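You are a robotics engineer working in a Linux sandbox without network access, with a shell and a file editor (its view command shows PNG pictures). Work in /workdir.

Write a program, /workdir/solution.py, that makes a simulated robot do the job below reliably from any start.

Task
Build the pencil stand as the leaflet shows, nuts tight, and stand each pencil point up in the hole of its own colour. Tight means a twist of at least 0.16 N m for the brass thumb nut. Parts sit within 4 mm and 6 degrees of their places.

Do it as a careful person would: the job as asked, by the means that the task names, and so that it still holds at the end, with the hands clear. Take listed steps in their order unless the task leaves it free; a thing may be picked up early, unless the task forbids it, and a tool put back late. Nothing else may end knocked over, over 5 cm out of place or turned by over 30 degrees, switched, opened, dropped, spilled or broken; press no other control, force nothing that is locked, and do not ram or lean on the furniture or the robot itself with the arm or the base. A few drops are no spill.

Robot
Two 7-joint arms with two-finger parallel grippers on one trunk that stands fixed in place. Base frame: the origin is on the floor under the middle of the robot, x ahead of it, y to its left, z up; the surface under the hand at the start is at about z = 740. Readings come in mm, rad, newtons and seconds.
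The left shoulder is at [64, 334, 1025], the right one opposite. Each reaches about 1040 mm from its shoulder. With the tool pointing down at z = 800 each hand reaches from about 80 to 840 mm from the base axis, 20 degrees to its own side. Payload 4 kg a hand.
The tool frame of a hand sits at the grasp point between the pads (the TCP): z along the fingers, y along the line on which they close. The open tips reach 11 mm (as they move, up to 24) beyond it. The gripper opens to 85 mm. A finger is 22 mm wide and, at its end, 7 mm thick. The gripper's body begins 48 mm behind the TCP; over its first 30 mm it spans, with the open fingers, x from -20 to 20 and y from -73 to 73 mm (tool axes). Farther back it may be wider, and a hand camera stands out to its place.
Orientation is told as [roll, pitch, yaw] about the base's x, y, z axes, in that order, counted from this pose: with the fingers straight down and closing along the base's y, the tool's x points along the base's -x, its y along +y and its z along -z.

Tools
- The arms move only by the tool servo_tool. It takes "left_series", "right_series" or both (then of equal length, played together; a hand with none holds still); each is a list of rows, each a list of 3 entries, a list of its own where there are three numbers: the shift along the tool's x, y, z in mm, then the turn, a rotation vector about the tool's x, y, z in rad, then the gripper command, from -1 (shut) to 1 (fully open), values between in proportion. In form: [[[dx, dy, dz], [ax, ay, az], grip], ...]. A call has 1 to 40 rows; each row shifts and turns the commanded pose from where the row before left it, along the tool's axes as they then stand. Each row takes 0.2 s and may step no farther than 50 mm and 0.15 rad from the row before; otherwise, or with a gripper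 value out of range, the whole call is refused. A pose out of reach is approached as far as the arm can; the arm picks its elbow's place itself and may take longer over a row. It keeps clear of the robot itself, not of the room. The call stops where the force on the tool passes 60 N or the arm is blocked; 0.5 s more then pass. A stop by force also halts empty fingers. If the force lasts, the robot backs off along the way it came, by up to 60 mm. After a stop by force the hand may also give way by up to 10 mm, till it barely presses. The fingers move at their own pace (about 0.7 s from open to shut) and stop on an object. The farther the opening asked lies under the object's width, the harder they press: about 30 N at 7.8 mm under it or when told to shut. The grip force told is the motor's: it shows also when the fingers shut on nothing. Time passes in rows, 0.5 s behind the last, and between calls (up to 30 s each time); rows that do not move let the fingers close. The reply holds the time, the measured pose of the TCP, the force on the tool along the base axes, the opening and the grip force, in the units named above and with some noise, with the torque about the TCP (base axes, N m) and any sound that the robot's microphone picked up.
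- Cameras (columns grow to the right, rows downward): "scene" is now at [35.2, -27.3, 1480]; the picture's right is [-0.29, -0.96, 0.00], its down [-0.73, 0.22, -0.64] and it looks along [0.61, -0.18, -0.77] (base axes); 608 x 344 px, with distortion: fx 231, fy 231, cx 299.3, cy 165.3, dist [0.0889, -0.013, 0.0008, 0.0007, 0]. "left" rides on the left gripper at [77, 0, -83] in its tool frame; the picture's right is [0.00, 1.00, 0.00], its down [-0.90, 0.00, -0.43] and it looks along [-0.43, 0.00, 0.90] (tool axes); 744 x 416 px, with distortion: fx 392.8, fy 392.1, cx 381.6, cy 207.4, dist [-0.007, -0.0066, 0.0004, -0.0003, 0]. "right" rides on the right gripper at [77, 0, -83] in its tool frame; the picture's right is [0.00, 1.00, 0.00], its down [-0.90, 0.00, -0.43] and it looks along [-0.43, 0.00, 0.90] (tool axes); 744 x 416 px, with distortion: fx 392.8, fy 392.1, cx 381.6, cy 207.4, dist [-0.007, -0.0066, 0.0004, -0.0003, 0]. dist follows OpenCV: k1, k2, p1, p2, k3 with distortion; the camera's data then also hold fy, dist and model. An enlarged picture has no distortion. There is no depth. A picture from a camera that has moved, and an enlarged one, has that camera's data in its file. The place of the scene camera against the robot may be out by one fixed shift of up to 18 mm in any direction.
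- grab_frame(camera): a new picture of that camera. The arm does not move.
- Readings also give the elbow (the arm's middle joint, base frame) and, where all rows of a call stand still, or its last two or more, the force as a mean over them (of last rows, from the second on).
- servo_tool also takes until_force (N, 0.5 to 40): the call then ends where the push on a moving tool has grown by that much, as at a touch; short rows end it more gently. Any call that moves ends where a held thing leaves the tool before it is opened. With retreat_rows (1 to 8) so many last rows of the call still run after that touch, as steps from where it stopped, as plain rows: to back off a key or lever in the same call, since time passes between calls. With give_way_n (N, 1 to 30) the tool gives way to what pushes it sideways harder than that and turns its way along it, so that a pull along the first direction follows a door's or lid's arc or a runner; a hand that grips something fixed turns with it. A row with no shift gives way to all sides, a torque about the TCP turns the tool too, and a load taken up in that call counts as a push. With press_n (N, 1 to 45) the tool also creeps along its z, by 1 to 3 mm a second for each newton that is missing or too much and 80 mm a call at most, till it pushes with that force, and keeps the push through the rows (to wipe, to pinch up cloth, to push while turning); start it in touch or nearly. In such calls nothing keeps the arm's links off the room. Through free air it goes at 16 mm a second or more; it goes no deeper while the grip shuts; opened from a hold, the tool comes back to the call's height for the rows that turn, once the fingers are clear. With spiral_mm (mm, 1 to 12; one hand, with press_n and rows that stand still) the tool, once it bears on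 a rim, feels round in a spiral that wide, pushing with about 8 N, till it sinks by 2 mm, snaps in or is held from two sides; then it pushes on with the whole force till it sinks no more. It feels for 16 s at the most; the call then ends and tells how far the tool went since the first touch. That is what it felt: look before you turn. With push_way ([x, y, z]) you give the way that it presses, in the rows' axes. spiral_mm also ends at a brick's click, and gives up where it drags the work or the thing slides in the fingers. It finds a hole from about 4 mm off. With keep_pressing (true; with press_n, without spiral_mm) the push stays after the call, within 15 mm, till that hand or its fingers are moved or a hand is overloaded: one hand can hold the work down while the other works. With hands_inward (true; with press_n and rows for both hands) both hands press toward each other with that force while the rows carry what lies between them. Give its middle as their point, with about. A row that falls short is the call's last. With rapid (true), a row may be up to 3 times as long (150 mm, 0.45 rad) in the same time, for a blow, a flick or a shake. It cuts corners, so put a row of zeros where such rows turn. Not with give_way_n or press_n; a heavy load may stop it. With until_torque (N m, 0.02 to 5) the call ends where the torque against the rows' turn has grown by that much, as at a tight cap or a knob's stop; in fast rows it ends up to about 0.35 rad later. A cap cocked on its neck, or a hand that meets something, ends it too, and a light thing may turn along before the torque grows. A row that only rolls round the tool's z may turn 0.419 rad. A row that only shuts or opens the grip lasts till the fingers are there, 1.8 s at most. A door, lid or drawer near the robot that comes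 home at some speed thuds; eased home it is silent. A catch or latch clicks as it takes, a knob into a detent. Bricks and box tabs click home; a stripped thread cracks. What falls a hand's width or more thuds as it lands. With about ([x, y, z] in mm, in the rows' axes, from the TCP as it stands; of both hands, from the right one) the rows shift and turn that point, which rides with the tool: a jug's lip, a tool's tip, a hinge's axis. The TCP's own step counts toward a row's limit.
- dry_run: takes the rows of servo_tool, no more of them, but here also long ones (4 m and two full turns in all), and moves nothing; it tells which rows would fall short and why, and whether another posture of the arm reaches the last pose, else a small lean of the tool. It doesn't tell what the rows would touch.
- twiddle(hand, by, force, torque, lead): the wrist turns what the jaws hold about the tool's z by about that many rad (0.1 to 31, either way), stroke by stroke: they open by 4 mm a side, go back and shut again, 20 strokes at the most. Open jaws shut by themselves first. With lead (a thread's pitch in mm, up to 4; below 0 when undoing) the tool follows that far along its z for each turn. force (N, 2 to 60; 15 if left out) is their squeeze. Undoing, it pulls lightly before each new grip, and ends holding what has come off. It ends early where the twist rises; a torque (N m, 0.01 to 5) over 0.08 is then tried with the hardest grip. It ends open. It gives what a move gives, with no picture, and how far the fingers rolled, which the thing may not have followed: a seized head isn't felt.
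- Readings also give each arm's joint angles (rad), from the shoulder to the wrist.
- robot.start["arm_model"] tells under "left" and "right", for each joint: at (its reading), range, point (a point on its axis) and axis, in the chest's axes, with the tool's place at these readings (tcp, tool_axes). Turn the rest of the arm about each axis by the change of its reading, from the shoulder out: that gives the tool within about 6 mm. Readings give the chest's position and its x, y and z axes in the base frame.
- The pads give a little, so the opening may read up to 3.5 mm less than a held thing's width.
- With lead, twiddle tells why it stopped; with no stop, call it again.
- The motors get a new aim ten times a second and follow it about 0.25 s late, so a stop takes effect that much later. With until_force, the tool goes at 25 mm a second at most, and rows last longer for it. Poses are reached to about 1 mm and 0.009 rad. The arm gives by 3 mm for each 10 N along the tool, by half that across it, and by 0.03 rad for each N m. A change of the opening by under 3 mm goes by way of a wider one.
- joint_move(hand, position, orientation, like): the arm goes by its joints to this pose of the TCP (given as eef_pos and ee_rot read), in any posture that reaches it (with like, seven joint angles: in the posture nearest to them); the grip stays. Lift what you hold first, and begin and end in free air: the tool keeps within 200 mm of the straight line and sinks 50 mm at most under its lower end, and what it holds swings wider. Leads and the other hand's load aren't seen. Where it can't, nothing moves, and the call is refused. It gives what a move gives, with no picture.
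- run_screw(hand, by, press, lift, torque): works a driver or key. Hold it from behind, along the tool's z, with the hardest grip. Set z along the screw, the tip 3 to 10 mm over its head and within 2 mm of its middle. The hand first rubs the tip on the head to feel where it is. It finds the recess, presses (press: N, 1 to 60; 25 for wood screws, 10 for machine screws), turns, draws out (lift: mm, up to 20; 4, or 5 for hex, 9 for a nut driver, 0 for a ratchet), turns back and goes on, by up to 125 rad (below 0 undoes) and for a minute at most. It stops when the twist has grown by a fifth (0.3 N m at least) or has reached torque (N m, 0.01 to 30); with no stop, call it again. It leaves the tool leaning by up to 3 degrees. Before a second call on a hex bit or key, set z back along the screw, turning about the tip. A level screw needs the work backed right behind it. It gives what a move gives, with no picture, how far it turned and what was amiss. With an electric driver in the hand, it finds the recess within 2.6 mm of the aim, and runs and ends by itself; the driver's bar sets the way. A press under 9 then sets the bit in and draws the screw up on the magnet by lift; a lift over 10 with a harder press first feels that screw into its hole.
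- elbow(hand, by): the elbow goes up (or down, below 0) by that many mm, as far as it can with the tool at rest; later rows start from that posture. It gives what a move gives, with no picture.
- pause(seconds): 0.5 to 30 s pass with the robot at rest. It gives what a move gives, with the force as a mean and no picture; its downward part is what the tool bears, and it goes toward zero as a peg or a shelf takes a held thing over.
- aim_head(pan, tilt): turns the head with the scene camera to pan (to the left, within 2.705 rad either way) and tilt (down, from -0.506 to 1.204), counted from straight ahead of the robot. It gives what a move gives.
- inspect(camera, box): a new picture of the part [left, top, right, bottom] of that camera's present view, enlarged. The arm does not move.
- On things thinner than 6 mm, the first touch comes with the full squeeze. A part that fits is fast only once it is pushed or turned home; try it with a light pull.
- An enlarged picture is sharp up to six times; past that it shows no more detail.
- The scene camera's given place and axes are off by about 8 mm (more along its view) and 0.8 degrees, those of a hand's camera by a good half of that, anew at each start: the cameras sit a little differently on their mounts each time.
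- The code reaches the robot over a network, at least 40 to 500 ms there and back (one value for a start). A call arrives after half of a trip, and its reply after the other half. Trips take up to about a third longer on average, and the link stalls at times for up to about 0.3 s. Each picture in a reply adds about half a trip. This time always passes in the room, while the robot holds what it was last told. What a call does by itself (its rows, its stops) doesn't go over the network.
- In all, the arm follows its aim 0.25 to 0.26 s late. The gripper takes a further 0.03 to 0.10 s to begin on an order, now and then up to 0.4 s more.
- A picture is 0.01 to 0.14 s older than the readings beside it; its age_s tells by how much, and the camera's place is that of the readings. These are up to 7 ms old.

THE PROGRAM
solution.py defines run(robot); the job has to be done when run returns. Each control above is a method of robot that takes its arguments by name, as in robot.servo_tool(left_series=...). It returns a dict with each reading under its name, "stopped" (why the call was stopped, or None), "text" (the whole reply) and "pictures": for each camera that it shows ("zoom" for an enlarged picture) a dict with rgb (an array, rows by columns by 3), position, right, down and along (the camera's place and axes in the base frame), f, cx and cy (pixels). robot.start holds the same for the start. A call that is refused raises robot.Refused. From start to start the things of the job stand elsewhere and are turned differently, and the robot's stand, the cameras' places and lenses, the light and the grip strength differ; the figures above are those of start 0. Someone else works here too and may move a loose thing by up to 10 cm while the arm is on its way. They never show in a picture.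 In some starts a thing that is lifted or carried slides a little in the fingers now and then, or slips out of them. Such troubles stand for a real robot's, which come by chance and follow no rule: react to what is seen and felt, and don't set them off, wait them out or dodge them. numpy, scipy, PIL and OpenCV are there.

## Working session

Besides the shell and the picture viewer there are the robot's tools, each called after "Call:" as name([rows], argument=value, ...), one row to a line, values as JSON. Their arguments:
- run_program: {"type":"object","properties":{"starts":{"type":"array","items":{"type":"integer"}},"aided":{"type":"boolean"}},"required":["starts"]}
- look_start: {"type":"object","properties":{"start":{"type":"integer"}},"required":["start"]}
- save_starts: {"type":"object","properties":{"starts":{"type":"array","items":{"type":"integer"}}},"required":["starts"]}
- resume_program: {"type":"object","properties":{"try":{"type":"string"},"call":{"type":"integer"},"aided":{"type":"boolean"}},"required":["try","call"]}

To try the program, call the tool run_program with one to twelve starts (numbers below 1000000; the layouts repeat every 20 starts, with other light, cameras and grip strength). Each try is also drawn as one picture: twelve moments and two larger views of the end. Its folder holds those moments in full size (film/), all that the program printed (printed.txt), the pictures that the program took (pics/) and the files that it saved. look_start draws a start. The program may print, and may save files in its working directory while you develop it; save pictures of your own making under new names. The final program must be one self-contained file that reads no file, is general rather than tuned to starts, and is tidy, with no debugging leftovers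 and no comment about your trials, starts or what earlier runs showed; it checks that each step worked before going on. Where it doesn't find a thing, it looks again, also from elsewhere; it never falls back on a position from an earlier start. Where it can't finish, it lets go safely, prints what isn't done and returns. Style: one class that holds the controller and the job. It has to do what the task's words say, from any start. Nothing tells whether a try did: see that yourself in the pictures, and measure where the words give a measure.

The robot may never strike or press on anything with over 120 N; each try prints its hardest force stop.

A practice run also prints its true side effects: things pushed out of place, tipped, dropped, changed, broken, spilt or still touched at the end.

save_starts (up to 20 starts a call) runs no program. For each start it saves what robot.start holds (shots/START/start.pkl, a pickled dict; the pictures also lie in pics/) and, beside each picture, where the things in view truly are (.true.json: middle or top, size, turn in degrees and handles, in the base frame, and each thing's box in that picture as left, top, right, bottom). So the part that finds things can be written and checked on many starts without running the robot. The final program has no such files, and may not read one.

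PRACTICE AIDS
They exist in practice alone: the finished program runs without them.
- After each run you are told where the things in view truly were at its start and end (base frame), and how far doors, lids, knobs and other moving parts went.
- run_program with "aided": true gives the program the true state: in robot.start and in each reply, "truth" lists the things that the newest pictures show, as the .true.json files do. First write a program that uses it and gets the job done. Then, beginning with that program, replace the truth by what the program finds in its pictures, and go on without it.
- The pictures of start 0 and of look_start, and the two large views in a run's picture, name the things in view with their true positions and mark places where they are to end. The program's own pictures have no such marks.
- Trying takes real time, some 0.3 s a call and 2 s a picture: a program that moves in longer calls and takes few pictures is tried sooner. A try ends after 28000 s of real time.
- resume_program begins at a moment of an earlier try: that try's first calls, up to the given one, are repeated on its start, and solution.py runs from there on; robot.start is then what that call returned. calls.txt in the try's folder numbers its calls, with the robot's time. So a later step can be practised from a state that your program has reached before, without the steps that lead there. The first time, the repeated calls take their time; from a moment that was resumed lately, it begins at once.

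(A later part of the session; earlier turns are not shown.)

View /workdir/tmp/ends0.png

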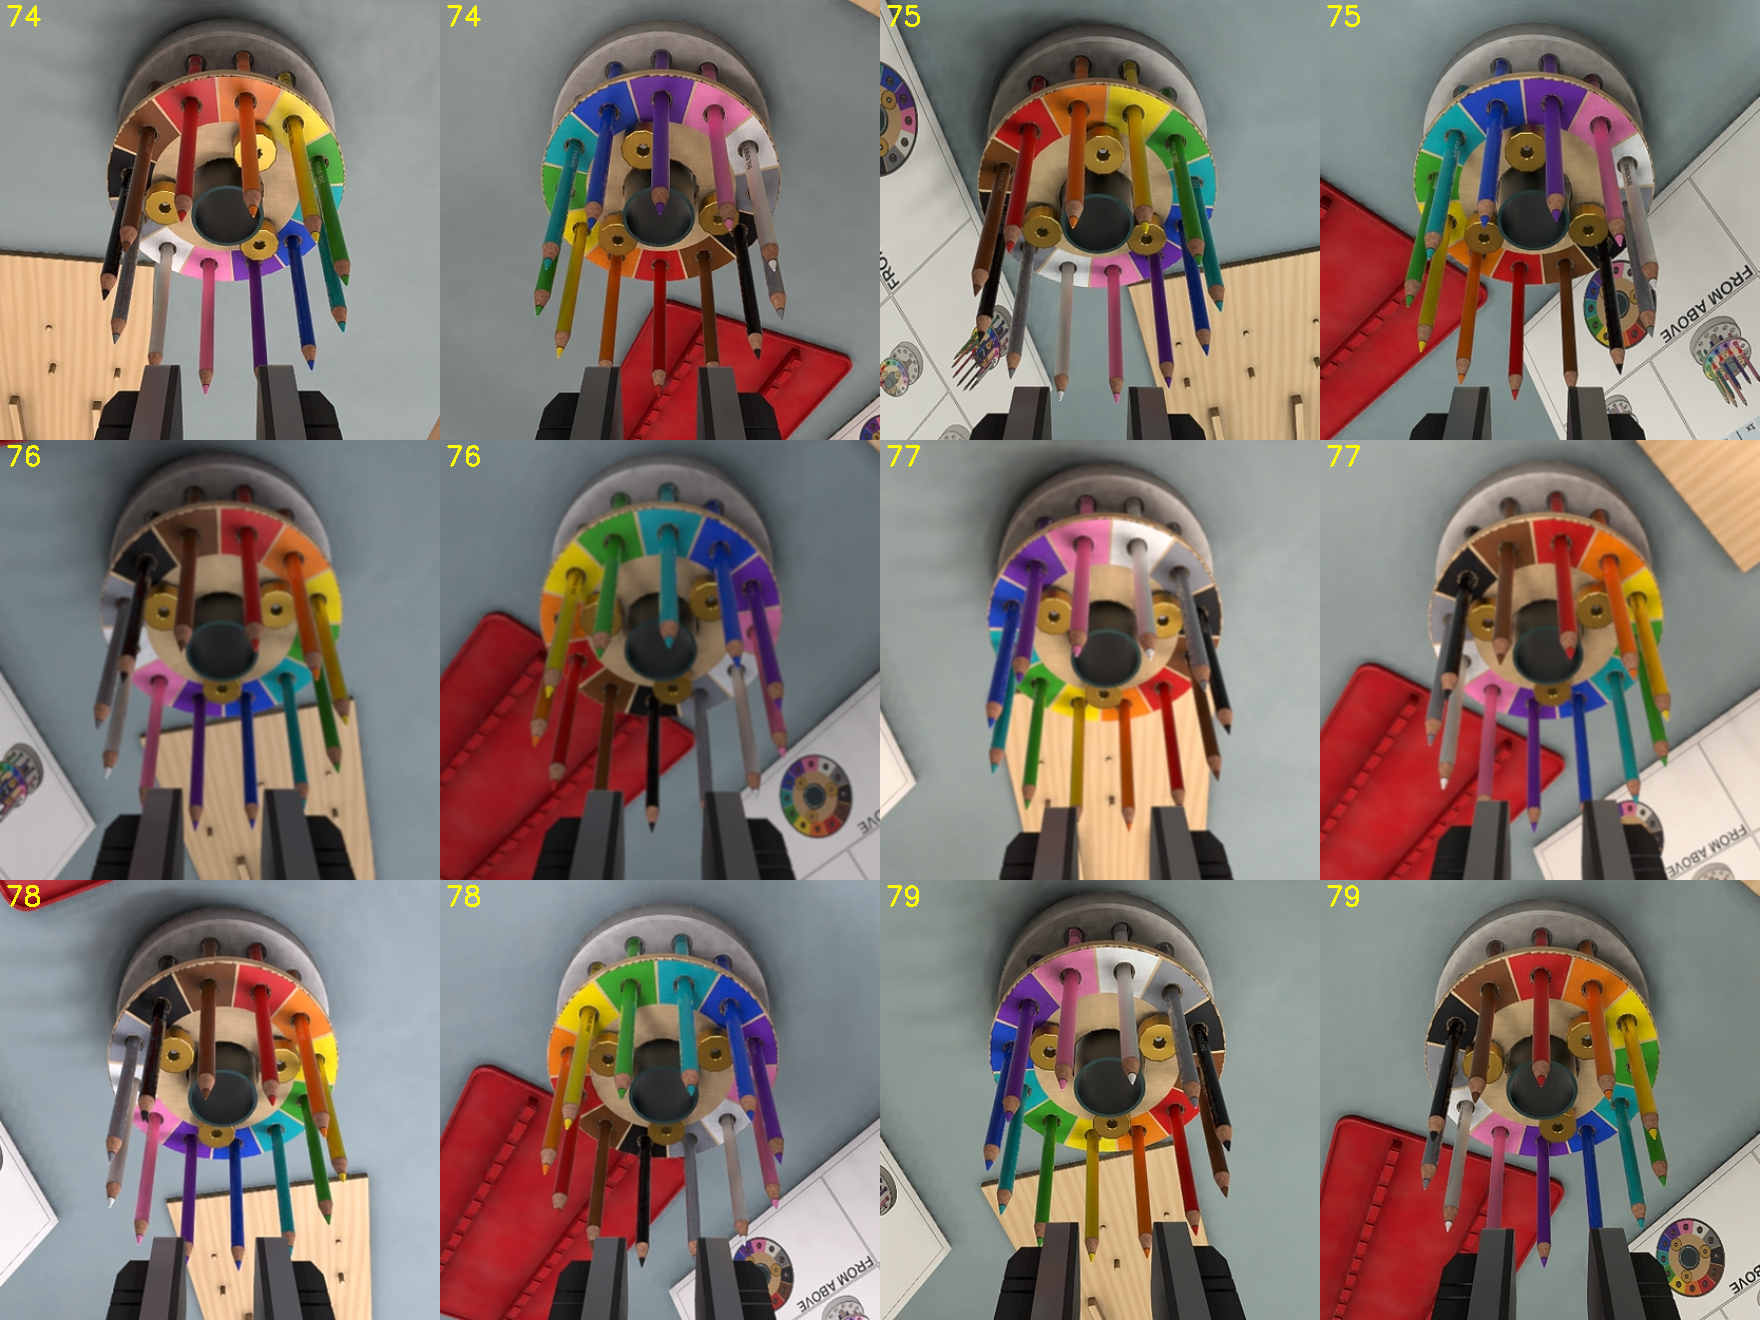

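View /workdir/tmp/ends1.png

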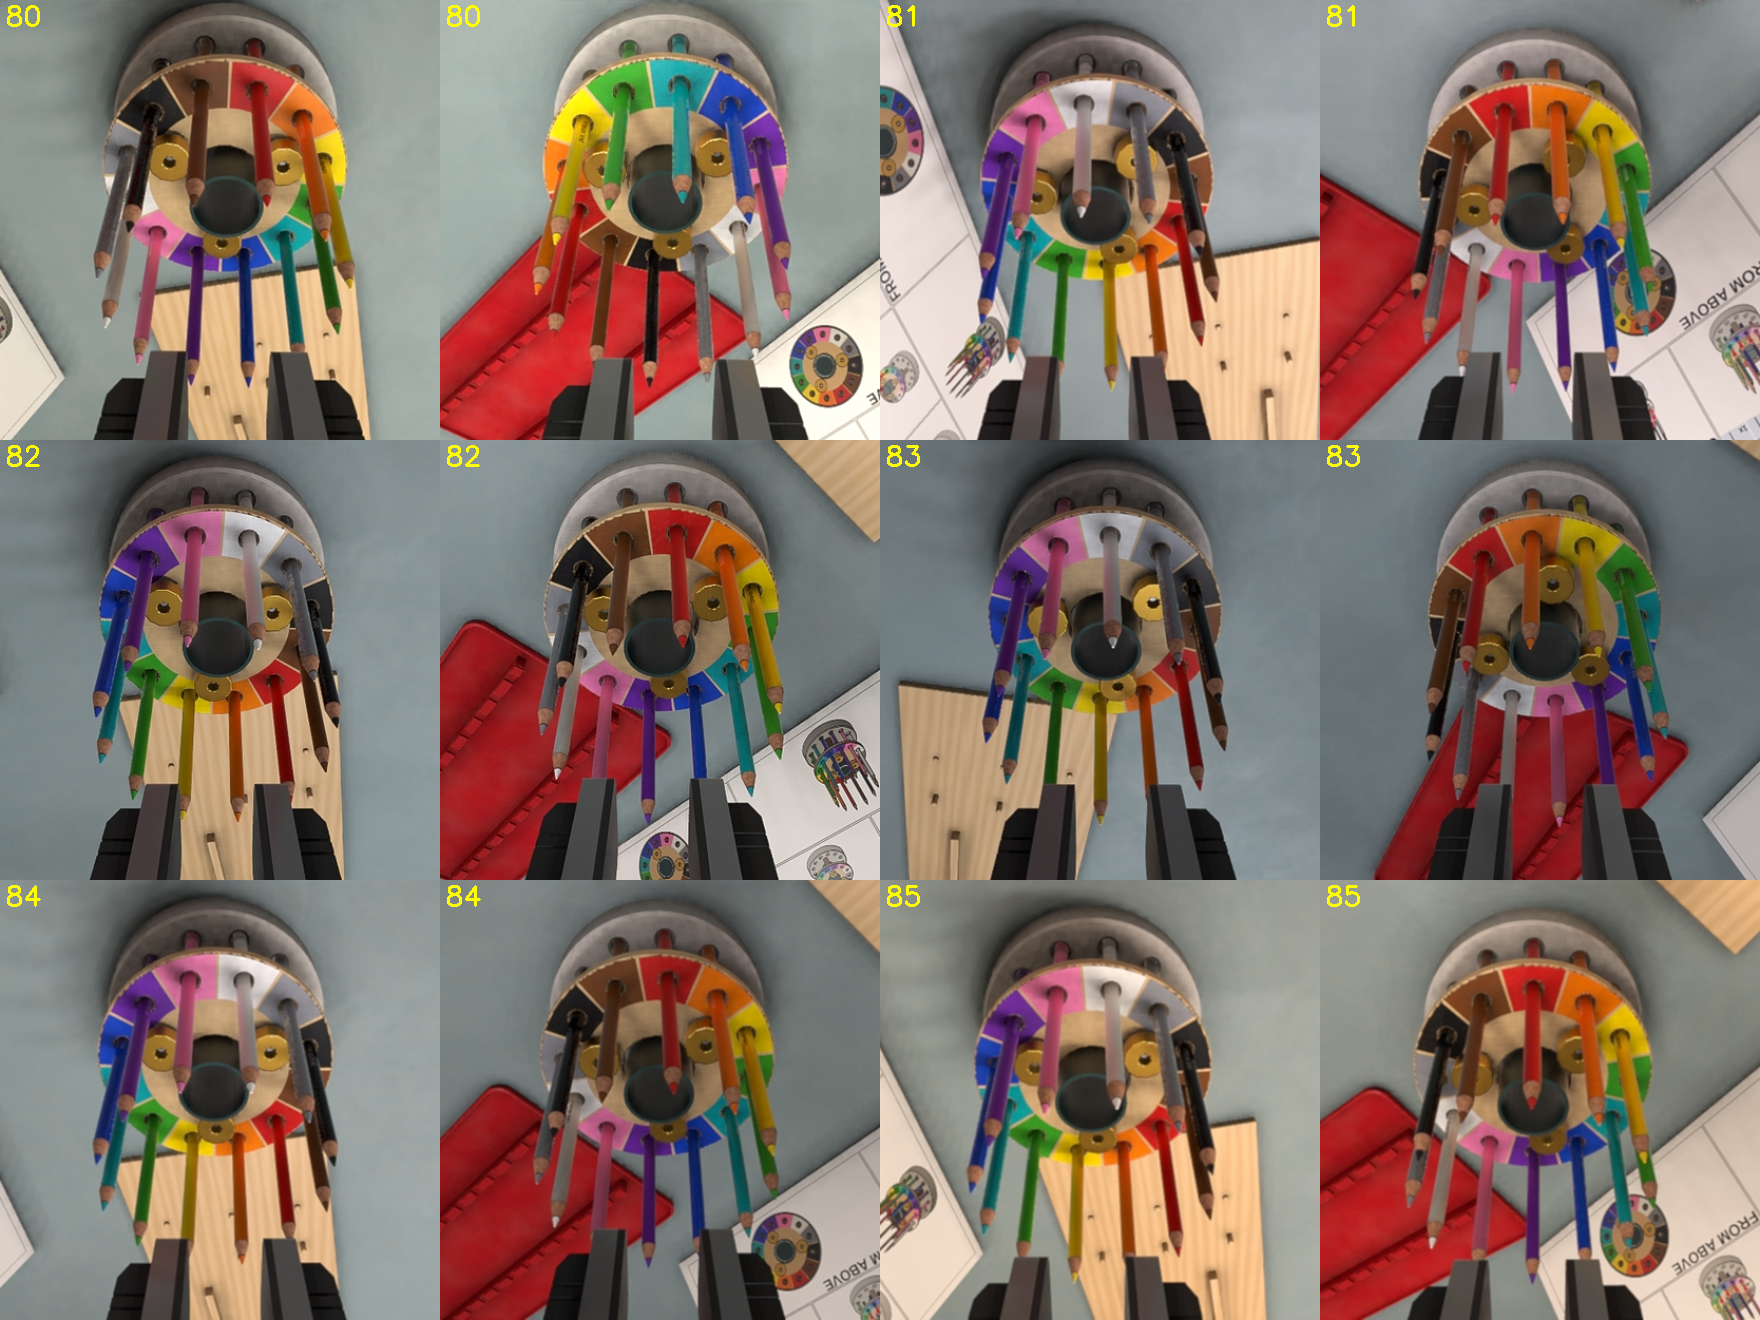

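View /workdir/tmp/leaf.png

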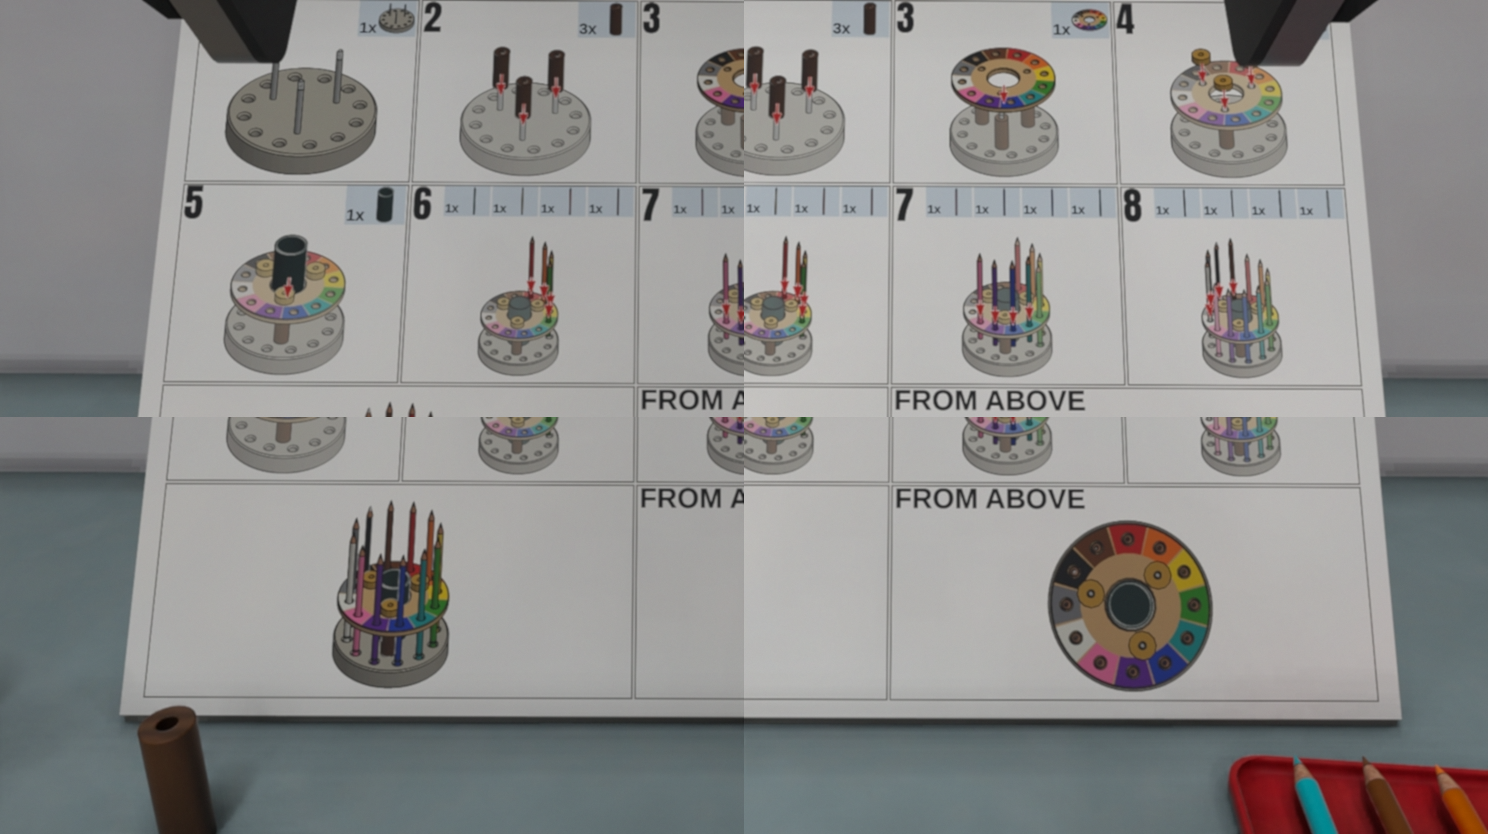

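```bash
cd /workdir; for s in 74 75 76 77 78 79 80 81 82 83 84 85; do echo "== $s"; grep -h "TWIDDLE" runs/027_start$s/log.txt | tr '\n' ';'; echo; done; grep -h -A1 "twiddle" runs/027_start76/log.txt | cut -c1-900 | head -12
```

```text
== 74
TWIDDLE 15.01 0.29;TWIDDLE 30.54 0.67;TWIDDLE 35.5 -0.0;TWIDDLE 15.01 0.39;TWIDDLE 30.72 1.59;TWIDDLE 35.59 -1.3;TWIDDLE 15.01 0.89;TWIDDLE 30.72 0.9;TWIDDLE 35.67 1.5;
== 75
TWIDDLE 14.49 1.3;TWIDDLE 30.02 2.88;TWIDDLE 35.87 -1.4;TWIDDLE 14.66 1.44;TWIDDLE 30.19 1.21;TWIDDLE 35.59 1.31;TWIDDLE 14.49 0.11;TWIDDLE 30.19 0.61;TWIDDLE 35.61 0.71;
== 76
TWIDDLE 14.49 0.51;TWIDDLE 30.19 1.42;TWIDDLE 36.5 0.61;TWIDDLE 14.84 0.18;TWIDDLE 30.54 1.18;TWIDDLE 36.41 1.41;TWIDDLE 14.66 0.04;TWIDDLE 30.37 -0.06;TWIDDLE 35.76 0.02;
== 77
TWIDDLE 14.66 0.13;TWIDDLE 30.37 0.53;TWIDDLE 35.78 0.2;TWIDDLE 15.01 1.0;TWIDDLE 30.54 0.86;TWIDDLE 35.48 0.1;TWIDDLE 14.84 0.45;TWIDDLE 30.37 1.12;TWIDDLE 37.56 0.33;
== 78
TWIDDLE 14.84 -0.04;TWIDDLE 30.37 0.34;TWIDDLE 35.76 0.3;TWIDDLE 14.84 -0.13;TWIDDLE 30.54 1.57;TWIDDLE 35.97 -0.5;TWIDDLE 15.01 0.68;TWIDDLE 30.72 1.19;TWIDDLE 35.94 1.82;
== 79
TWIDDLE 14.84 0.25;TWIDDLE 30.54 0.96;TWIDDLE 36.39 0.31;TWIDDLE 15.01 1.08;TWIDDLE 30.72 2.39;TWIDDLE 36.15 -0.8;TWIDDLE 14.84 0.26;TWIDDLE 30.54 1.36;TWIDDLE 35.25 1.01;
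== 80
TWIDDLE 14.66 1.34;TWIDDLE 30.37 3.34;TWIDDLE 35.36 -0.79;TWIDDLE 14.84 0.87;TWIDDLE 30.54 0.86;TWIDDLE 35.94 1.51;TWIDDLE 14.66 0.24;TWIDDLE 30.37 0.44;TWIDDLE 35.53 0.0;
== 81
TWIDDLE 14.31 -0.01;TWIDDLE 30.19 1.12;TWIDDLE 37.38 0.68;TWIDDLE 14.66 0.54;TWIDDLE 30.37 2.34;TWIDDLE 37.14 -0.8;TWIDDLE 14.49 2.95;TWIDDLE 30.19 1.05;TWIDDLE 36.5 0.74;
== 82
TWIDDLE 14.66 -0.45;TWIDDLE 30.37 0.04;TWIDDLE 35.78 -0.41;TWIDDLE 14.84 1.27;TWIDDLE 30.54 2.66;TWIDDLE 35.97 -0.78;TWIDDLE 14.84 0.65;TWIDDLE 30.37 1.84;TWIDDLE 35.36 -0.3;
== 83
TWIDDLE 15.01 0.39;TWIDDLE 30.72 0.69;TWIDDLE 35.62 0.8;TWIDDLE 15.18 0.43;TWIDDLE 30.89 0.63;TWIDDLE 35.85 0.19;TWIDDLE 15.01 0.59;TWIDDLE 30.72 1.39;TWIDDLE 37.23 1.4;
== 84
TWIDDLE 14.84 0.68;TWIDDLE 30.54 2.07;TWIDDLE 35.53 -0.91;TWIDDLE 15.01 2.29;TWIDDLE 32.99 -0.93;TWIDDLE 37.23 -1.73;TWIDDLE 14.84 0.17;TWIDDLE 30.54 0.49;TWIDDLE 35.5 0.8;
== 85
TWIDDLE 14.66 -0.76;TWIDDLE 30.19 0.31;TWIDDLE 35.6 0.1;TWIDDLE 14.84 0.65;TWIDDLE 30.54 0.05;TWIDDLE 35.94 -0.25;TWIDDLE 14.66 -0.27;TWIDDLE 30.37 0.53;TWIDDLE 37.56 0.9;
  #146 t=332.9 twiddle {'hand': 'right', 'by': 31, 'force': 15, 'torque': 0.22, 'lead': 1.0} right p=[652.7, -236.0, 856.9] F=[1.0, -1.3, 0.3] T=[-0.02, 0.02, 0.02] w=34.5 ff=0.1 j=[0.4, 0.9, 0.6, 1.2, -0.5, 1.2, -2.8] {'fingers rolled': 14.486, 'strokes': 6}
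     TEXT fingers rolled: 14.486 | strokes: 6
--
  #147 t=402.6 twiddle {'hand': 'right', 'by': 31, 'force': 15, 'torque': 0.22, 'lead': 1.0} right p=[652.3, -235.6, 855.3] F=[-0.3, -1.1, -0.9] T=[-0.02, 0.02, -0.02] w=34.5 ff=0.0 j=[0.5, 0.9, 0.7, 1.2, -0.5, 1.2, -2.8] {'fingers rolled': 15.708, 'strokes': 6}
     TEXT fingers rolled: 15.708 | strokes: 6
--
  #148 t=449.6 twiddle {'hand': 'right', 'by': 31, 'force': 15, 'torque': 0.22, 'lead': 1.0} right p=[652.7, -235.7, 854.3] F=[-0.3, -0.3, -0.4] T=[-0.06, -0.02, 0.02] w=34.5 ff=0.1 j=[0.2, 0.9, -0.0, 1.2, 0.0, 1.1, -0.2] {'stopped': 'the twist at the wrist rose to the torque asked for', 'fingers rolled': 6.301, 'strokes': 5}
     TEXT fingers rolled: 6.301 | strokes: 5 | stopped: the twist at the wrist rose to the torque asked for
--
  #194 t=582.6 twiddle {'hand': 'right', 'by': 31, 'force': 15, 'torque': 0.22, 'lead': 1.0} right p=[591.9, -223.1, 856.3] F=[-0.3, -0.9, 0.5] T=[-0.01, 0.0, -0.02] w=34.1 ff=0.0 j=[0.6, 0.8, 0.8, 1.4, -0.6, 1.1, -3.0] {'fingers rolled': 14.835, 'strokes': 6}
     TEXT fingers rolled: 14.835 | strokes: 6
--
```

```bash
cd /workdir; cat dev/lg.py; grep -nE "^(>|<|!) (attempt|examine|pick|set_down|set_aside|gripping|shove|start_thread|tighten)|^EXAMINED|^REFUTED|^SEEN|^HELD|^\[<|left the tool" runs/027_start78/log.txt | cut -c1-260 | sed -n '/attempt \[nut, 0, 0\]/,/attempt \[nut, 1, 0\]/p' | head -150
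```

```text
import sys,re
# compact log view: lg.py run [from] [to] [regex]
L=open(sys.argv[1]+'/log.txt').read().split('\n')
a=int(sys.argv[2]) if len(sys.argv)>2 else 0; b=int(sys.argv[3]) if len(sys.argv)>3 else 10**9
n=0
for l in L:
    m=re.match(r'\s+#(\d+)',l)
    if m: n=int(m[1])
    if not a<=n<=b: continue
    if len(sys.argv)>4 and not re.search(sys.argv[4],l): continue
    if l.startswith('      miss') and not (len(sys.argv)>4 and 'miss' in sys.argv[4]): continue
    l=re.sub(r"stopped in row (\d+) \((\w)\w+ hand\): ([^;]*);.*",r"STOP\1\2 \3",l).replace('the force on the tool changed by as much as was asked','force')
    l=re.sub(r"\{'[\d.]+ times; it has[^}]*\}",'',l); l=re.sub(r" T=\[[^\]]*\]",'',l) if 'twiddle' not in l else l
    l=l.replace('servo_tool ','').replace("_series'",'').replace("'",'').replace(', ',',').replace('t=0.0 ','').replace('  ',' ')
    print(l[:420])
246:> attempt [nut, 0, 0] 
248:> examine [<nut [515.3 -94.3 749.7] [0.05  0.005 0.999] 0.55>] 
259:EXAMINED <nut [514.9 -93.9 750.1] [-0. -0.  1.] 0.55> 0.9 741.15 [0.99, 1.00, 1.00]
260:> gripping [<nut [514.9 -93.9 749.7] [-0. -0.  1.] 0.55>, [<nut [ 588.1 -176.9  833.7] [0. 0. 1.] 0>]] 
261:< gripping [[514.92 -93.94 769.6 ], R(z=[ 0.  0. -1.],x=[ 0.95 -0.31  0.  ]), 35.00, <nut [514.9 -93.9 749.7] [-0. -0.  1.] 0.55>]
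262:> pick [<nut [514.9 -93.9 749.7] [-0. -0.  1.] 0.55>, [514.92 -93.94 769.6 ], R(z=[ 0.  0. -1.],x=[ 0.95 -0.31  0.  ]), 35.00, <nut [514.9 -93.9 749.7] [-0. -0.  1.] 0.55>] 
266:SEEN <nut [515.3 -94.7 749.7] [-0. -0.  1.] 0.55> 0.78 [ 0.42 -0.79 -0.  ]
277:HELD <nut [ 0.2  0.  20.1] [ 0.002  0.002 -1.   ] 0.55>
278:> start_thread [0] 
279:  #117 t=287.4 servo_tool {'right_series': 10} right p=[514.7, -95.6, 873.2] F=[0.1, -1.4, -0.4] T=[0.03, 0.0, -0.04] w=0.1 ff=30.9 j=[0.6, 0.7, 0.3, 1.5, -0.2, 1.0, 0.0] {'stopped': 'stopped in row 7 (right hand): the held thing left the tool; the command
283:! start_thread the nut slipped out of the right hand
285:! attempt the nut slipped out of the right hand
286:> attempt [nut, 0, 1] 
326:[<cup [611.4  66.  790.1] [-0.013  0.012  1.   ] 0.55>, <nut [710.9 190.5 751. ] [ 0.122 -0.035  0.992] 0.79>, <nut [718.9 -17.6 749.4] [0.011 0.068 0.998] 0.58>, <nut [ 598.8 -120.7  752.4] [ 0.195 -0.98   0.028] 0.32>]
330:> examine [<nut [ 598.8 -120.7  752.4] [ 0.195 -0.98   0.028] 0.32>] 
341:EXAMINED <nut [ 598.8 -120.6  752. ] [-0.194  0.981  0.007] 0.81> 0.92 740.46 [0.97, 0.72, 0.99]
342:> gripping [<nut [ 598.8 -120.6  752.2] [-0.194  0.981  0.007] 0.81>, [<nut [ 588.6 -176.6  833.7] [0. 0. 1.] 0>]] 
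343:> set_aside [<nut [ 598.8 -120.6  752.2] [-0.194  0.981  0.007] 0.81>] 
344:> gripping [<nut [ 598.8 -120.6  752.2] [-0.194  0.981  0.007] 0.81>, [<nut [390.  60. 749.] [0. 0. 1.] 0>]] 
345:< gripping [[ 595.52 -103.98  769.13], R(z=[ 0.14 -0.69 -0.71],x=[-0.14  0.69 -0.71]), 35.00, <nut [ 598.8 -120.6  752.2] [-0.194  0.981  0.007] 0.81>]
346:> pick [<nut [ 598.8 -120.6  752.2] [-0.194  0.981  0.007] 0.81>, [ 595.52 -103.98  769.13], R(z=[ 0.14 -0.69 -0.71],x=[-0.14  0.69 -0.71]), 35.00, <nut [ 598.8 -120.6  752.2] [-0.194  0.981  0.007] 0.81>] 
350:SEEN <nut [ 598.8 -120.4  752.2] [-0.194  0.981  0.007] 0.81> 0.99 [-0.02  0.11  0.  ]
359:! pick a finger touched something beside the nut
360:! set_aside a finger touched something beside the nut
362:! attempt a finger touched something beside the nut
363:> attempt [nut, 0, 2] 
403:[<cup [612.1  65.3 788.7] [-0.013  0.009  1.   ] 0.55>, <nut [719.  -17.5 749.3] [-0.071  0.051  0.996] 0.54>, <nut [701.9 192.9 760.8] [-0.065  0.072  0.995] 0.36>, <nut [ 598.8 -120.6  752.2] [-0.194  0.981  0.007] 0.28>]
407:> examine [<nut [ 598.8 -120.6  752.2] [-0.194  0.981  0.007] 0.28>] 
418:EXAMINED <nut [ 598.7 -120.6  752.2] [-0.203  0.979  0.025] 0.28> 0.91 740.57 [0.97, 0.93, 0.96]
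419:> gripping [<nut [ 598.7 -120.6  752.3] [-0.203  0.979  0.025] 0.28>, [<nut [ 588.5 -176.9  833.7] [0. 0. 1.] 0>]] 
420:> set_aside [<nut [ 598.7 -120.6  752.3] [-0.203  0.979  0.025] 0.28>] 
421:> gripping [<nut [ 598.7 -120.6  752.3] [-0.203  0.979  0.025] 0.28>, [<nut [390.  60. 749.] [0. 0. 1.] 0>]] 
422:> gripping [<nut [ 598.7 -120.6  752.3] [-0.203  0.979  0.025] 0.28>, [<nut [390.   60.  752.5] [ 0.5   -0.866 -0.   ] 0>, <nut [390.   60.  752.5] [ 0.94  -0.342 -0.   ] 0>]] 
423:> gripping [<nut [ 598.7 -120.6  752.3] [-0.203  0.979  0.025] 0.28>, [<nut [390.  60. 745.] [-0. -0. -1.] 0>]] 
424:> shove [<nut [ 598.7 -120.6  752.3] [-0.203  0.979  0.025] 0.28>] 
437:< set_aside <nut [555.8 -86.7 752.3] [-0.203  0.979  0.025] 0.28>
438:> examine [<nut [555.8 -86.7 752.3] [-0.203  0.979  0.025] 0.28>] 
449:REFUTED <nut [556.1 -86.3 752.2] [-0.217  0.975  0.055] 0.28> 0.03 [] [0.00, 0.00, 0.00]
450:! examine the nut is not where it was
452:! attempt the nut is not where it was
453:> attempt [nut, 0, 3] 
493:[<cup [611.2  65.5 789. ] [-0.006  0.008  1.   ] 0.5>, <nut [710.5 190.5 758.2] [-0.204 -0.184  0.962] 0.83>, <nut [718.6 -16.5 750.3] [-0.227  0.232  0.946] 0.46>, <nut [ 598.4 -120.6  752.1] [-0.005 -0.091  0.996] 0.23>]
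497:> examine [<nut [ 598.4 -120.6  752.1] [-0.005 -0.091  0.996] 0.23>] 
508:EXAMINED <nut [ 598.7 -120.7  752.2] [-0.201  0.979  0.02 ] 0.87> 0.92 740.55 [0.92, 0.95, 0.96]
509:> gripping [<nut [ 598.7 -120.7  752.3] [-0.201  0.979  0.02 ] 0.87>, [<nut [ 588.3 -176.6  833.7] [0. 0. 1.] 0>]] 
510:> set_aside [<nut [ 598.7 -120.7  752.3] [-0.201  0.979  0.02 ] 0.87>] 
511:> gripping [<nut [ 598.7 -120.7  752.3] [-0.201  0.979  0.02 ] 0.87>, [<nut [390.  60. 749.] [0. 0. 1.] 0>]] 
512:> gripping [<nut [ 598.7 -120.7  752.3] [-0.201  0.979  0.02 ] 0.87>, [<nut [390.   60.  752.5] [ 0.5   -0.866 -0.   ] 0>, <nut [390.   60.  752.5] [ 0.94  -0.342 -0.   ] 0>]] 
513:> gripping [<nut [ 598.7 -120.7  752.3] [-0.201  0.979  0.02 ] 0.87>, [<nut [390.  60. 745.] [-0. -0. -1.] 0>]] 
514:> shove [<nut [ 598.7 -120.7  752.3] [-0.201  0.979  0.02 ] 0.87>] 
527:< set_aside <nut [556.9 -87.5 752.3] [-0.201  0.979  0.02 ] 0.87>
528:> examine [<nut [556.9 -87.5 752.3] [-0.201  0.979  0.02 ] 0.87>] 
539:EXAMINED <nut [ 584.  -101.7  745.8] [ 0. -0. -1.] 0.83> 0.81 740.84 [0.93, 1.00, 1.00]
540:> gripping [<nut [ 584.  -101.7  745.7] [ 0. -0. -1.] 0.83>, [<nut [ 588.3 -176.6  833.7] [0. 0. 1.] 0>]] 
541:> set_aside [<nut [ 584.  -101.7  745.7] [ 0. -0. -1.] 0.83>] 
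542:> gripping [<nut [ 584.  -101.7  745.7] [ 0. -0. -1.] 0.83>, [<nut [390.  60. 749.] [0. 0. 1.] 0>]] 
543:> gripping [<nut [ 584.  -101.7  745.7] [ 0. -0. -1.] 0.83>, [<nut [390.   60.  752.5] [ 0.5   -0.866 -0.   ] 0>, <nut [390.   60.  752.5] [ 0.94  -0.342 -0.   ] 0>]] 
544:< gripping [[574.74 -89.91 765.94], R(z=[ 0.51 -0.64 -0.57],x=[ 0.35 -0.45  0.82]), 35.00, <nut [ 584.  -101.7  745.7] [ 0. -0. -1.] 0.83>]
545:> pick [<nut [ 584.  -101.7  745.7] [ 0. -0. -1.] 0.83>, [574.74 -89.91 765.94], R(z=[ 0.51 -0.64 -0.57],x=[ 0.35 -0.45  0.82]), 35.00, <nut [ 584.  -101.7  745.7] [ 0. -0. -1.] 0.83>] 
549:SEEN <nut [ 583.6 -101.9  745.7] [ 0. -0. -1.] 0.83> 0.94 [-0.42 -0.25  0.  ]
560:HELD <nut [-7.2  0.  23.6] [-0.817 -0.001  0.577] 0.83>
561:> set_down [[<nut [390.   60.  752.5] [ 0.5   -0.866 -0.   ] 0>, <nut [390.   60.  752.5] [ 0.94  -0.342 -0.   ] 0>]] 
562:  #235 t=683.0 servo_tool {'right_series': 14} right p=[386.9, 70.8, 808.3] F=[-1.3, 0.8, 0.5] T=[0.0, -0.04, 0.03] w=0.0 ff=31.2 j=[1.3, 1.0, 0.2, 1.2, 0.3, 1.3, 0.8] {'stopped': 'stopped in row 14 (right hand): the held thing left the tool; the commanded
566:! set_down the nut slipped out of the right hand
567:! set_aside the nut slipped out of the right hand
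569:! attempt the nut slipped out of the right hand
570:> attempt [nut, 0, 4] 
610:[<cup [611.7  65.7 789.4] [-0.014  0.014  1.   ] 0.54>, <nut [711.3 190.7 750.2] [ 0.095 -0.026  0.995] 0.76>, <nut [502.3 -90.8 745.9] [0.027 0.049 0.998] 0.6>, <nut [719.1 -17.4 749.7] [0.05  0.058 0.997] 0.5>]
614:> examine [<nut [502.3 -90.8 745.9] [0.027 0.049 0.998] 0.6>] 
625:EXAMINED <nut [501.8 -91.  747. ] [-0. -0. -1.] 0.6> 0.88 742.0 [0.97, 0.99, 0.95]
626:> gripping [<nut [501.8 -91.  745.7] [-0. -0. -1.] 0.6>, [<nut [ 588.4 -176.7  833.7] [0. 0. 1.] 0>]] 
627:> set_aside [<nut [501.8 -91.  745.7] [-0. -0. -1.] 0.6>] 
628:> gripping [<nut [501.8 -91.  745.7] [-0. -0. -1.] 0.6>, [<nut [390.  60. 749.] [0. 0. 1.] 0>]] 
629:> gripping [<nut [501.8 -91.  745.7] [-0. -0. -1.] 0.6>, [<nut [390.   60.  752.5] [ 0.5   -0.866 -0.   ] 0>, <nut [390.   60.  752.5] [ 0.94  -0.342 -0.   ] 0>]] 
630:< gripping [[490.76 -80.86 765.92], R(z=[ 0.6  -0.55 -0.57],x=[ 0.42 -0.39  0.82]), 35.00, <nut [501.8 -91.  745.7] [-0. -0. -1.] 0.6>]
631:> pick [<nut [501.8 -91.  745.7] [-0. -0. -1.] 0.6>, [490.76 -80.86 765.92], R(z=[ 0.6  -0.55 -0.57],x=[ 0.42 -0.39  0.82]), 35.00, <nut [501.8 -91.  745.7] [-0. -0. -1.] 0.6>] 
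635:SEEN <nut [502.6 -90.6 745.7] [-0. -0. -1.] 0.6> 0.04 [ 0.8   0.38 -0.  ]
636:! pick the nut has moved
637:! set_aside the nut has moved
639:! attempt the nut has moved
640:> attempt [nut, 0, 5] 
680:[<cup [612.1  65.2 788.6] [-0.011  0.007  1.   ] 0.54>, <nut [571.5 -63.8 745.9] [0.028 0.048 0.998] 0.6>, <nut [718.9 -17.7 749.6] [0.009 0.032 0.999] 0.59>, <nut [707.4 191.4 754.3] [-0.1    0.03   0.995] 0.56>]
684:> examine [<nut [571.5 -63.8 745.9] [0.028 0.048 0.998] 0.6>] 
695:EXAMINED <nut [571.9 -63.4 746. ] [ 0. -0. -1.] 0.77> 0.85 741.04 [0.97, 0.99, 0.92]
696:> gripping [<nut [571.9 -63.4 745.7] [ 0. -0. -1.] 0.77>, [<nut [ 588.5 -176.6  833.7] [0. 0. 1.] 0>]] 
697:> set_aside [<nut [571.9 -63.4 745.7] [ 0. -0. -1.] 0.77>] 
698:> gripping [<nut [571.9 -63.4 745.7] [ 0. -0. -1.] 0.77>, [<nut [390.  60. 749.] [0. 0. 1.] 0>]] 
699:> gripping [<nut [571.9 -63.4 745.7] [ 0. -0. -1.] 0.77>, [<nut [390.   60.  752.5] [ 0.5   -0.866 -0.   ] 0>, <nut [390.   60.  752.5] [ 0.94  -0.342 -0.   ] 0>]] 
700:< gripping [[564.05 -50.62 765.91], R(z=[ 0.43 -0.7  -0.57],x=[ 0.3  -0.49  0.82]), 35.00, <nut [571.9 -63.4 745.7] [ 0. -0. -1.] 0.77>]
701:> pick [<nut [571.9 -63.4 745.7] [ 0. -0. -1.] 0.77>, [564.05 -50.62 765.91], R(z=[ 0.43 -0.7  -0.57],x=[ 0.3  -0.49  0.82]), 35.00, <nut [571.9 -63.4 745.7] [ 0. -0. -1.] 0.77>] 
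705:SEEN <nut [571.8 -63.5 745.7] [ 0. -0. -1.] 0.77> 0.89 [-0.15 -0.17  0.  ]
714:HELD <nut [-7.9  0.  23.7] [-0.818 -0.002  0.575] 0.77>
715:> set_down [[<nut [390.   60.  752.5] [ 0.5   -0.866 -0.   ] 0>, <nut [390.   60.  752.5] [ 0.94  -0.342 -0.   ] 0>]] 
724:< set_down <nut [390.   60.  752.5] [ 0.5   -0.866 -0.   ] 0>
725:< set_aside <nut [390.   60.  752.5] [ 0.5   -0.866 -0.   ] 0>
726:> examine [<nut [390.   60.  752.5] [ 0.5   -0.866 -0.   ] 0>] 
737:EXAMINED <nut [388.3  58.2 752.5] [ 0.496 -0.869  0.003] 0.81> 0.94 740.97 [0.95, 0.70, 0.97]
738:> gripping [<nut [388.3  58.2 752.2] [ 0.496 -0.869  0.003] 0.81>, [<nut [ 588.5 -176.6  833.7] [0. 0. 1.] 0>]] 
739:> set_aside [<nut [388.3  58.2 752.2] [ 0.496 -0.869  0.003] 0.81>] 
740:> gripping [<nut [388.3  58.2 752.2] [ 0.496 -0.869  0.003] 0.81>, [<nut [390.  60. 749.] [0. 0. 1.] 0>]] 
741:< gripping [[397.74  41.78 763.12], R(z=[-0.43  0.75 -0.5 ],x=[-0.25  0.43  0.87]), 35.00, <nut [388.3  58.2 752.2] [ 0.496 -0.869  0.003] 0.81>]
742:> pick [<nut [388.3  58.2 752.2] [ 0.496 -0.869  0.003] 0.81>, [397.74  41.78 763.12], R(z=[-0.43  0.75 -0.5 ],x=[-0.25  0.43  0.87]), 35.00, <nut [388.3  58.2 752.2] [ 0.496 -0.869  0.003] 0.81>] 
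746:SEEN <nut [388.9  58.3 752.2] [ 0.496 -0.869  0.003] 0.81> 0.99 [0.56 0.09 0.  ]
755:HELD <nut [ 0.6  0.  22.3] [-0.497  0.002 -0.868] 0.81>
756:> set_down [[<nut [390.  60. 749.] [0. 0. 1.] 0>]] 
759:  #316 t=924.6 servo_tool {'until_force': 3, 'right_series': 18} right p=[396.3, 67.1, 778.4] F=[0.3, -0.3, 0.0] T=[0.02, -0.02, 0.03] w=0.0 ff=28.3 j=[0.9, 1.2, -0.0, 0.8, 0.0, 1.6, -0.0] {'stopped': 'stopped in row 13 (right hand): the held thing left th
763:! set_down the nut slipped out of the right hand
764:! set_aside the nut slipped out of the right hand
766:! attempt the nut slipped out of the right hand
767:> attempt [nut, 0, 6] 
807:[<cup [611.4  65.  788.8] [-0.007  0.016  1.   ] 0.48>, <nut [710.9 190.  757.4] [-0.212 -0.196  0.957] 0.74>, <nut [380.6  91.  751. ] [-0.117 -0.08   0.99 ] 0.57>, <nut [719.  -16.8 751.9] [ 0.1   -0.115  0.988] 0.55>]
811:> examine [<nut [719.  -16.8 751.9] [ 0.1   -0.115  0.988] 0.55>] 
822:EXAMINED <nut [719.2 -17.6 749.9] [-0. -0.  1.] 0.55> 0.93 740.92 [1.00, 0.97, 1.00]
823:> gripping [<nut [719.2 -17.6 749.6] [-0. -0.  1.] 0.55>, [<nut [ 588.5 -176.6  833.6] [0. 0. 1.] 0>]] 
824:> set_aside [<nut [719.2 -17.6 749.6] [-0. -0.  1.] 0.55>] 
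825:> gripping [<nut [719.2 -17.6 749.6] [-0. -0.  1.] 0.55>, [<nut [390.   0. 749.] [0. 0. 1.] 0>]] 
826:< gripping [[717.66 -18.4  769.46], R(z=[ 0.08  0.04 -1.  ],x=[0.87 0.48 0.09]), 35.00, <nut [719.2 -17.6 749.6] [-0. -0.  1.] 0.55>]
827:> pick [<nut [719.2 -17.6 749.6] [-0. -0.  1.] 0.55>, [717.66 -18.4  769.46], R(z=[ 0.08  0.04 -1.  ],x=[0.87 0.48 0.09]), 35.00, <nut [719.2 -17.6 749.6] [-0. -0.  1.] 0.55>] 
831:SEEN <nut [719.7 -17.6 749.6] [-0. -0.  1.] 0.55> 0.7 [ 0.51 -0.03 -0.  ]
840:HELD <nut [-0.6  0.  19.8] [ 0.087  0.004 -0.996] 0.55>
841:> set_down [[<nut [390.   0. 749.] [0. 0. 1.] 0>]] 
850:< set_down <nut [390.   0. 749.] [0. 0. 1.] 0>
851:< set_aside <nut [390.   0. 749.] [0. 0. 1.] 0>
852:> examine [<nut [390.   0. 749.] [0. 0. 1.] 0>] 
863:EXAMINED <nut [391.   -1.9 749.7] [0. 0. 1.] 0> 0.87 740.65 [1.00, 0.96, 1.00]
864:> gripping [<nut [391.   -1.9 749.6] [0. 0. 1.] 0>, [<nut [ 588.5 -176.6  833.6] [0. 0. 1.] 0>]] 
865:< gripping [[391.04  -1.89 769.53], R(z=[ 0. -0. -1.],x=[ 0.71  0.71 -0.  ]), 35.00, <nut [391.   -1.9 749.6] [0. 0. 1.] 0>]
866:> pick [<nut [391.   -1.9 749.6] [0. 0. 1.] 0>, [391.04  -1.89 769.53], R(z=[ 0. -0. -1.],x=[ 0.71  0.71 -0.  ]), 35.00, <nut [391.   -1.9 749.6] [0. 0. 1.] 0>] 
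870:SEEN <nut [391.3  -2.6 749.6] [-0.  0.  1.] 0> 0.92 [ 0.27 -0.71  0.  ]
879:HELD <nut [-0.1  0.  19.9] [-0.002  0.003 -1.   ] 0>
880:> start_thread [0] 
900:< start_thread <nut [ 588.7 -176.2  833.6] [0. 0. 1.] 0>
901:> tighten [<nut [ 588.7 -176.2  833.6] [0. 0. 1.] 0>] 
915:> attempt [nut, 1, 0] 
```

```bash
cd /workdir; sed -n '346,360p;424,437p;514,527p' runs/027_start78/log.txt | cut -c1-330
```

```text
> pick [<nut [ 598.8 -120.6  752.2] [-0.194  0.981  0.007] 0.81>, [ 595.52 -103.98  769.13], R(z=[ 0.14 -0.69 -0.71],x=[-0.14  0.69 -0.71]), 35.00, <nut [ 598.8 -120.6  752.2] [-0.194  0.981  0.007] 0.81>] 
  #146 t=371.1 servo_tool {'right_series': 8} right p=[591.4, -79.1, 795.0] F=[0.0, 1.3, 1.1] T=[0.09, 0.03, -0.03] w=35.6 ff=0.0 j=[0.7, 1.3, -0.3, 0.8, 0.9, 1.6, 0.8] 
      miss [0.67 0.6  1.12] [-2.59 -5.54 -1.06]
  #147 t=0.0 inspect {'camera': 'right', 'box': [238, 146, 520, 304]} {'2.63 times; it has an f, cx and cy of its own': ''}
SEEN <nut [ 598.8 -120.4  752.2] [-0.194  0.981  0.007] 0.81> 0.99 [-0.02  0.11  0.  ]
  #148 t=373.1 servo_tool {'right_series': 1} right p=[592.3, -86.3, 786.2] F=[0.6, -0.2, -0.4] T=[-0.01, -0.02, -0.02] w=35.6 ff=0.1 j=[0.7, 1.3, -0.3, 0.8, 0.9, 1.6, 0.7] 
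      miss [ 0.21  0.28 -0.61] [ 0.09 -3.58  0.52]
  #149 t=374.9 servo_tool {'until_force': 6, 'right_series': 5} right p=[593.5, -89.3, 783.4] F=[-0.3, -0.1, 0.9] T=[0.11, 0.0, 0.01] w=35.6 ff=0.0 j=[0.7, 1.2, -0.3, 0.9, 0.9, 1.6, 0.7] {'stopped': "stopped in row 4 (right hand): the force on the tool changed by as much as was asked; the commanded pose now lies on the row's lin
      miss [-2.01 14.63 14.27] [13.5  -3.54  0.86]
  #150 t=376.2 servo_tool {'right_series': 1} right p=[592.6, -89.1, 783.7] F=[0.6, 0.0, 2.4] T=[0.43, 0.01, -0.02] w=35.6 ff=0.1 j=[0.7, 1.2, -0.3, 0.9, 0.9, 1.6, 0.7] 
      miss [-0.9  0.2  0.3] [-0.95  4.92  0.11]
  #151 t=377.7 servo_tool {'right_series': 2} right p=[588.1, -69.5, 803.7] F=[-0.1, 1.0, 0.1] T=[0.02, 0.03, 0.03] w=35.6 ff=0.1 j=[0.7, 1.3, -0.3, 0.8, 0.8, 1.7, 0.8] 
      miss [-0.84 -0.81 -1.29] [-10.19   5.19  -0.44]
! pick a finger touched something beside the nut
! set_aside a finger touched something beside the nut
> shove [<nut [ 598.7 -120.6  752.3] [-0.203  0.979  0.025] 0.28>] 
> shoving [<nut [ 598.7 -120.6  752.3] [-0.203  0.979  0.025] 0.28>] 
< shoving [[ 620.94 -122.89  785.95], R(z=[-0.21 -0.27 -0.94],x=[ 0.58  0.74 -0.34]), [-47.1   37.17   0.  ]]
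  #179 t=479.9 servo_tool {'right_series': 8} right p=[620.9, -123.6, 826.0] F=[-0.3, -0.2, 0.1] T=[0.02, 0.02, 0.01] w=0.2 ff=30.0 j=[0.4, 1.2, -0.1, 0.6, 0.2, 1.7, 0.4] 
      miss [-0.04 -0.71  0.05] [-2.7   4.54 -4.72]
  #180 t=481.2 servo_tool {'right_series': 1} right p=[621.2, -123.4, 815.8] F=[0.3, 0.1, -0.9] T=[0.03, 0.01, 0.0] w=0.2 ff=30.7 j=[0.4, 1.2, -0.1, 0.7, 0.2, 1.6, 0.4] 
      miss [ 0.26 -0.51 -0.15] [-0.35  2.67 -2.72]
  #181 t=483.4 servo_tool {'until_force': 5, 'right_series': 6} right p=[621.0, -122.4, 785.8] F=[-0.3, -0.4, 0.0] T=[-0.02, -0.02, 0.0] w=0.2 ff=30.0 j=[0.4, 1.2, -0.1, 0.7, 0.2, 1.6, 0.4] 
      miss [-0.04  0.69 -0.09] [-1.81  3.11 -1.91]
  #182 t=488.4 servo_tool {'until_force': 6, 'right_series': 20} right p=[573.4, -85.1, 785.4] F=[-0.5, 0.4, 0.2] T=[0.01, -0.01, 0.0] w=0.2 ff=30.4 j=[0.5, 1.1, -0.1, 0.9, 0.2, 1.5, 0.3] 
      miss [-0.53  0.54 -0.45] [ 0.3   0.94 -1.33]
  #183 t=490.5 servo_tool {'right_series': 5} right p=[577.5, -88.9, 826.2] F=[0.6, -0.3, -0.5] T=[0.02, -0.02, -0.01] w=0.2 ff=30.5 j=[0.5, 1.1, -0.1, 0.8, 0.2, 1.6, 0.3] 
      miss [-0.72  0.03  0.71] [-2.47 -6.44 -1.65]
< set_aside <nut [555.8 -86.7 752.3] [-0.203  0.979  0.025] 0.28>
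> shove [<nut [ 598.7 -120.7  752.3] [-0.201  0.979  0.02 ] 0.87>] 
> shoving [<nut [ 598.7 -120.7  752.3] [-0.201  0.979  0.02 ] 0.87>] 
< shoving [[ 620.89 -122.98  785.94], R(z=[-0.21 -0.27 -0.94],x=[ 0.58  0.74 -0.34]), [-47.    37.29   0.  ]]
  #217 t=609.3 servo_tool {'right_series': 8} right p=[620.5, -121.7, 826.6] F=[-0.2, 0.1, 0.0] T=[0.01, 0.01, 0.03] w=0.0 ff=31.5 j=[0.4, 1.2, 0.0, 0.7, 0.1, 1.6, 0.5] 
      miss [-0.39  1.28  0.66] [ 0.05 -0.04  2.53]
  #218 t=610.5 servo_tool {'right_series': 1} right p=[621.4, -123.1, 815.7] F=[0.0, 0.0, -0.1] T=[-0.01, 0.01, -0.02] w=0.0 ff=31.2 j=[0.4, 1.2, 0.0, 0.7, 0.1, 1.6, 0.5] 
      miss [ 0.51 -0.12 -0.24] [ 0.05 -0.04  2.53]
  #219 t=612.8 servo_tool {'until_force': 5, 'right_series': 6} right p=[621.5, -122.9, 785.6] F=[-0.3, -0.3, -0.4] T=[0.0, -0.02, -0.01] w=0.0 ff=31.3 j=[0.4, 1.2, 0.0, 0.7, 0.1, 1.6, 0.5] 
      miss [ 0.4   0.13 -0.24] [ 0.04 -0.03  1.77]
  #220 t=618.0 servo_tool {'until_force': 6, 'right_series': 20} right p=[574.6, -85.8, 785.0] F=[-0.3, -0.5, -0.4] T=[0.0, 0.0, 0.01] w=0.0 ff=31.5 j=[0.5, 1.1, 0.0, 0.9, 0.1, 1.5, 0.4] 
      miss [ 0.34 -0.12 -0.75] [ 0.03 -0.02  2.24]
  #221 t=620.7 servo_tool {'right_series': 5} right p=[579.0, -90.1, 824.6] F=[0.1, -0.6, -0.6] T=[0.0, 0.01, 0.03] w=0.0 ff=31.5 j=[0.5, 1.1, 0.0, 0.8, 0.1, 1.6, 0.4] 
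      miss [-0.23 -0.59 -0.55] [ 0.05 -0.04  2.53]
< set_aside <nut [556.9 -87.5 752.3] [-0.201  0.979  0.02 ] 0.87>
```

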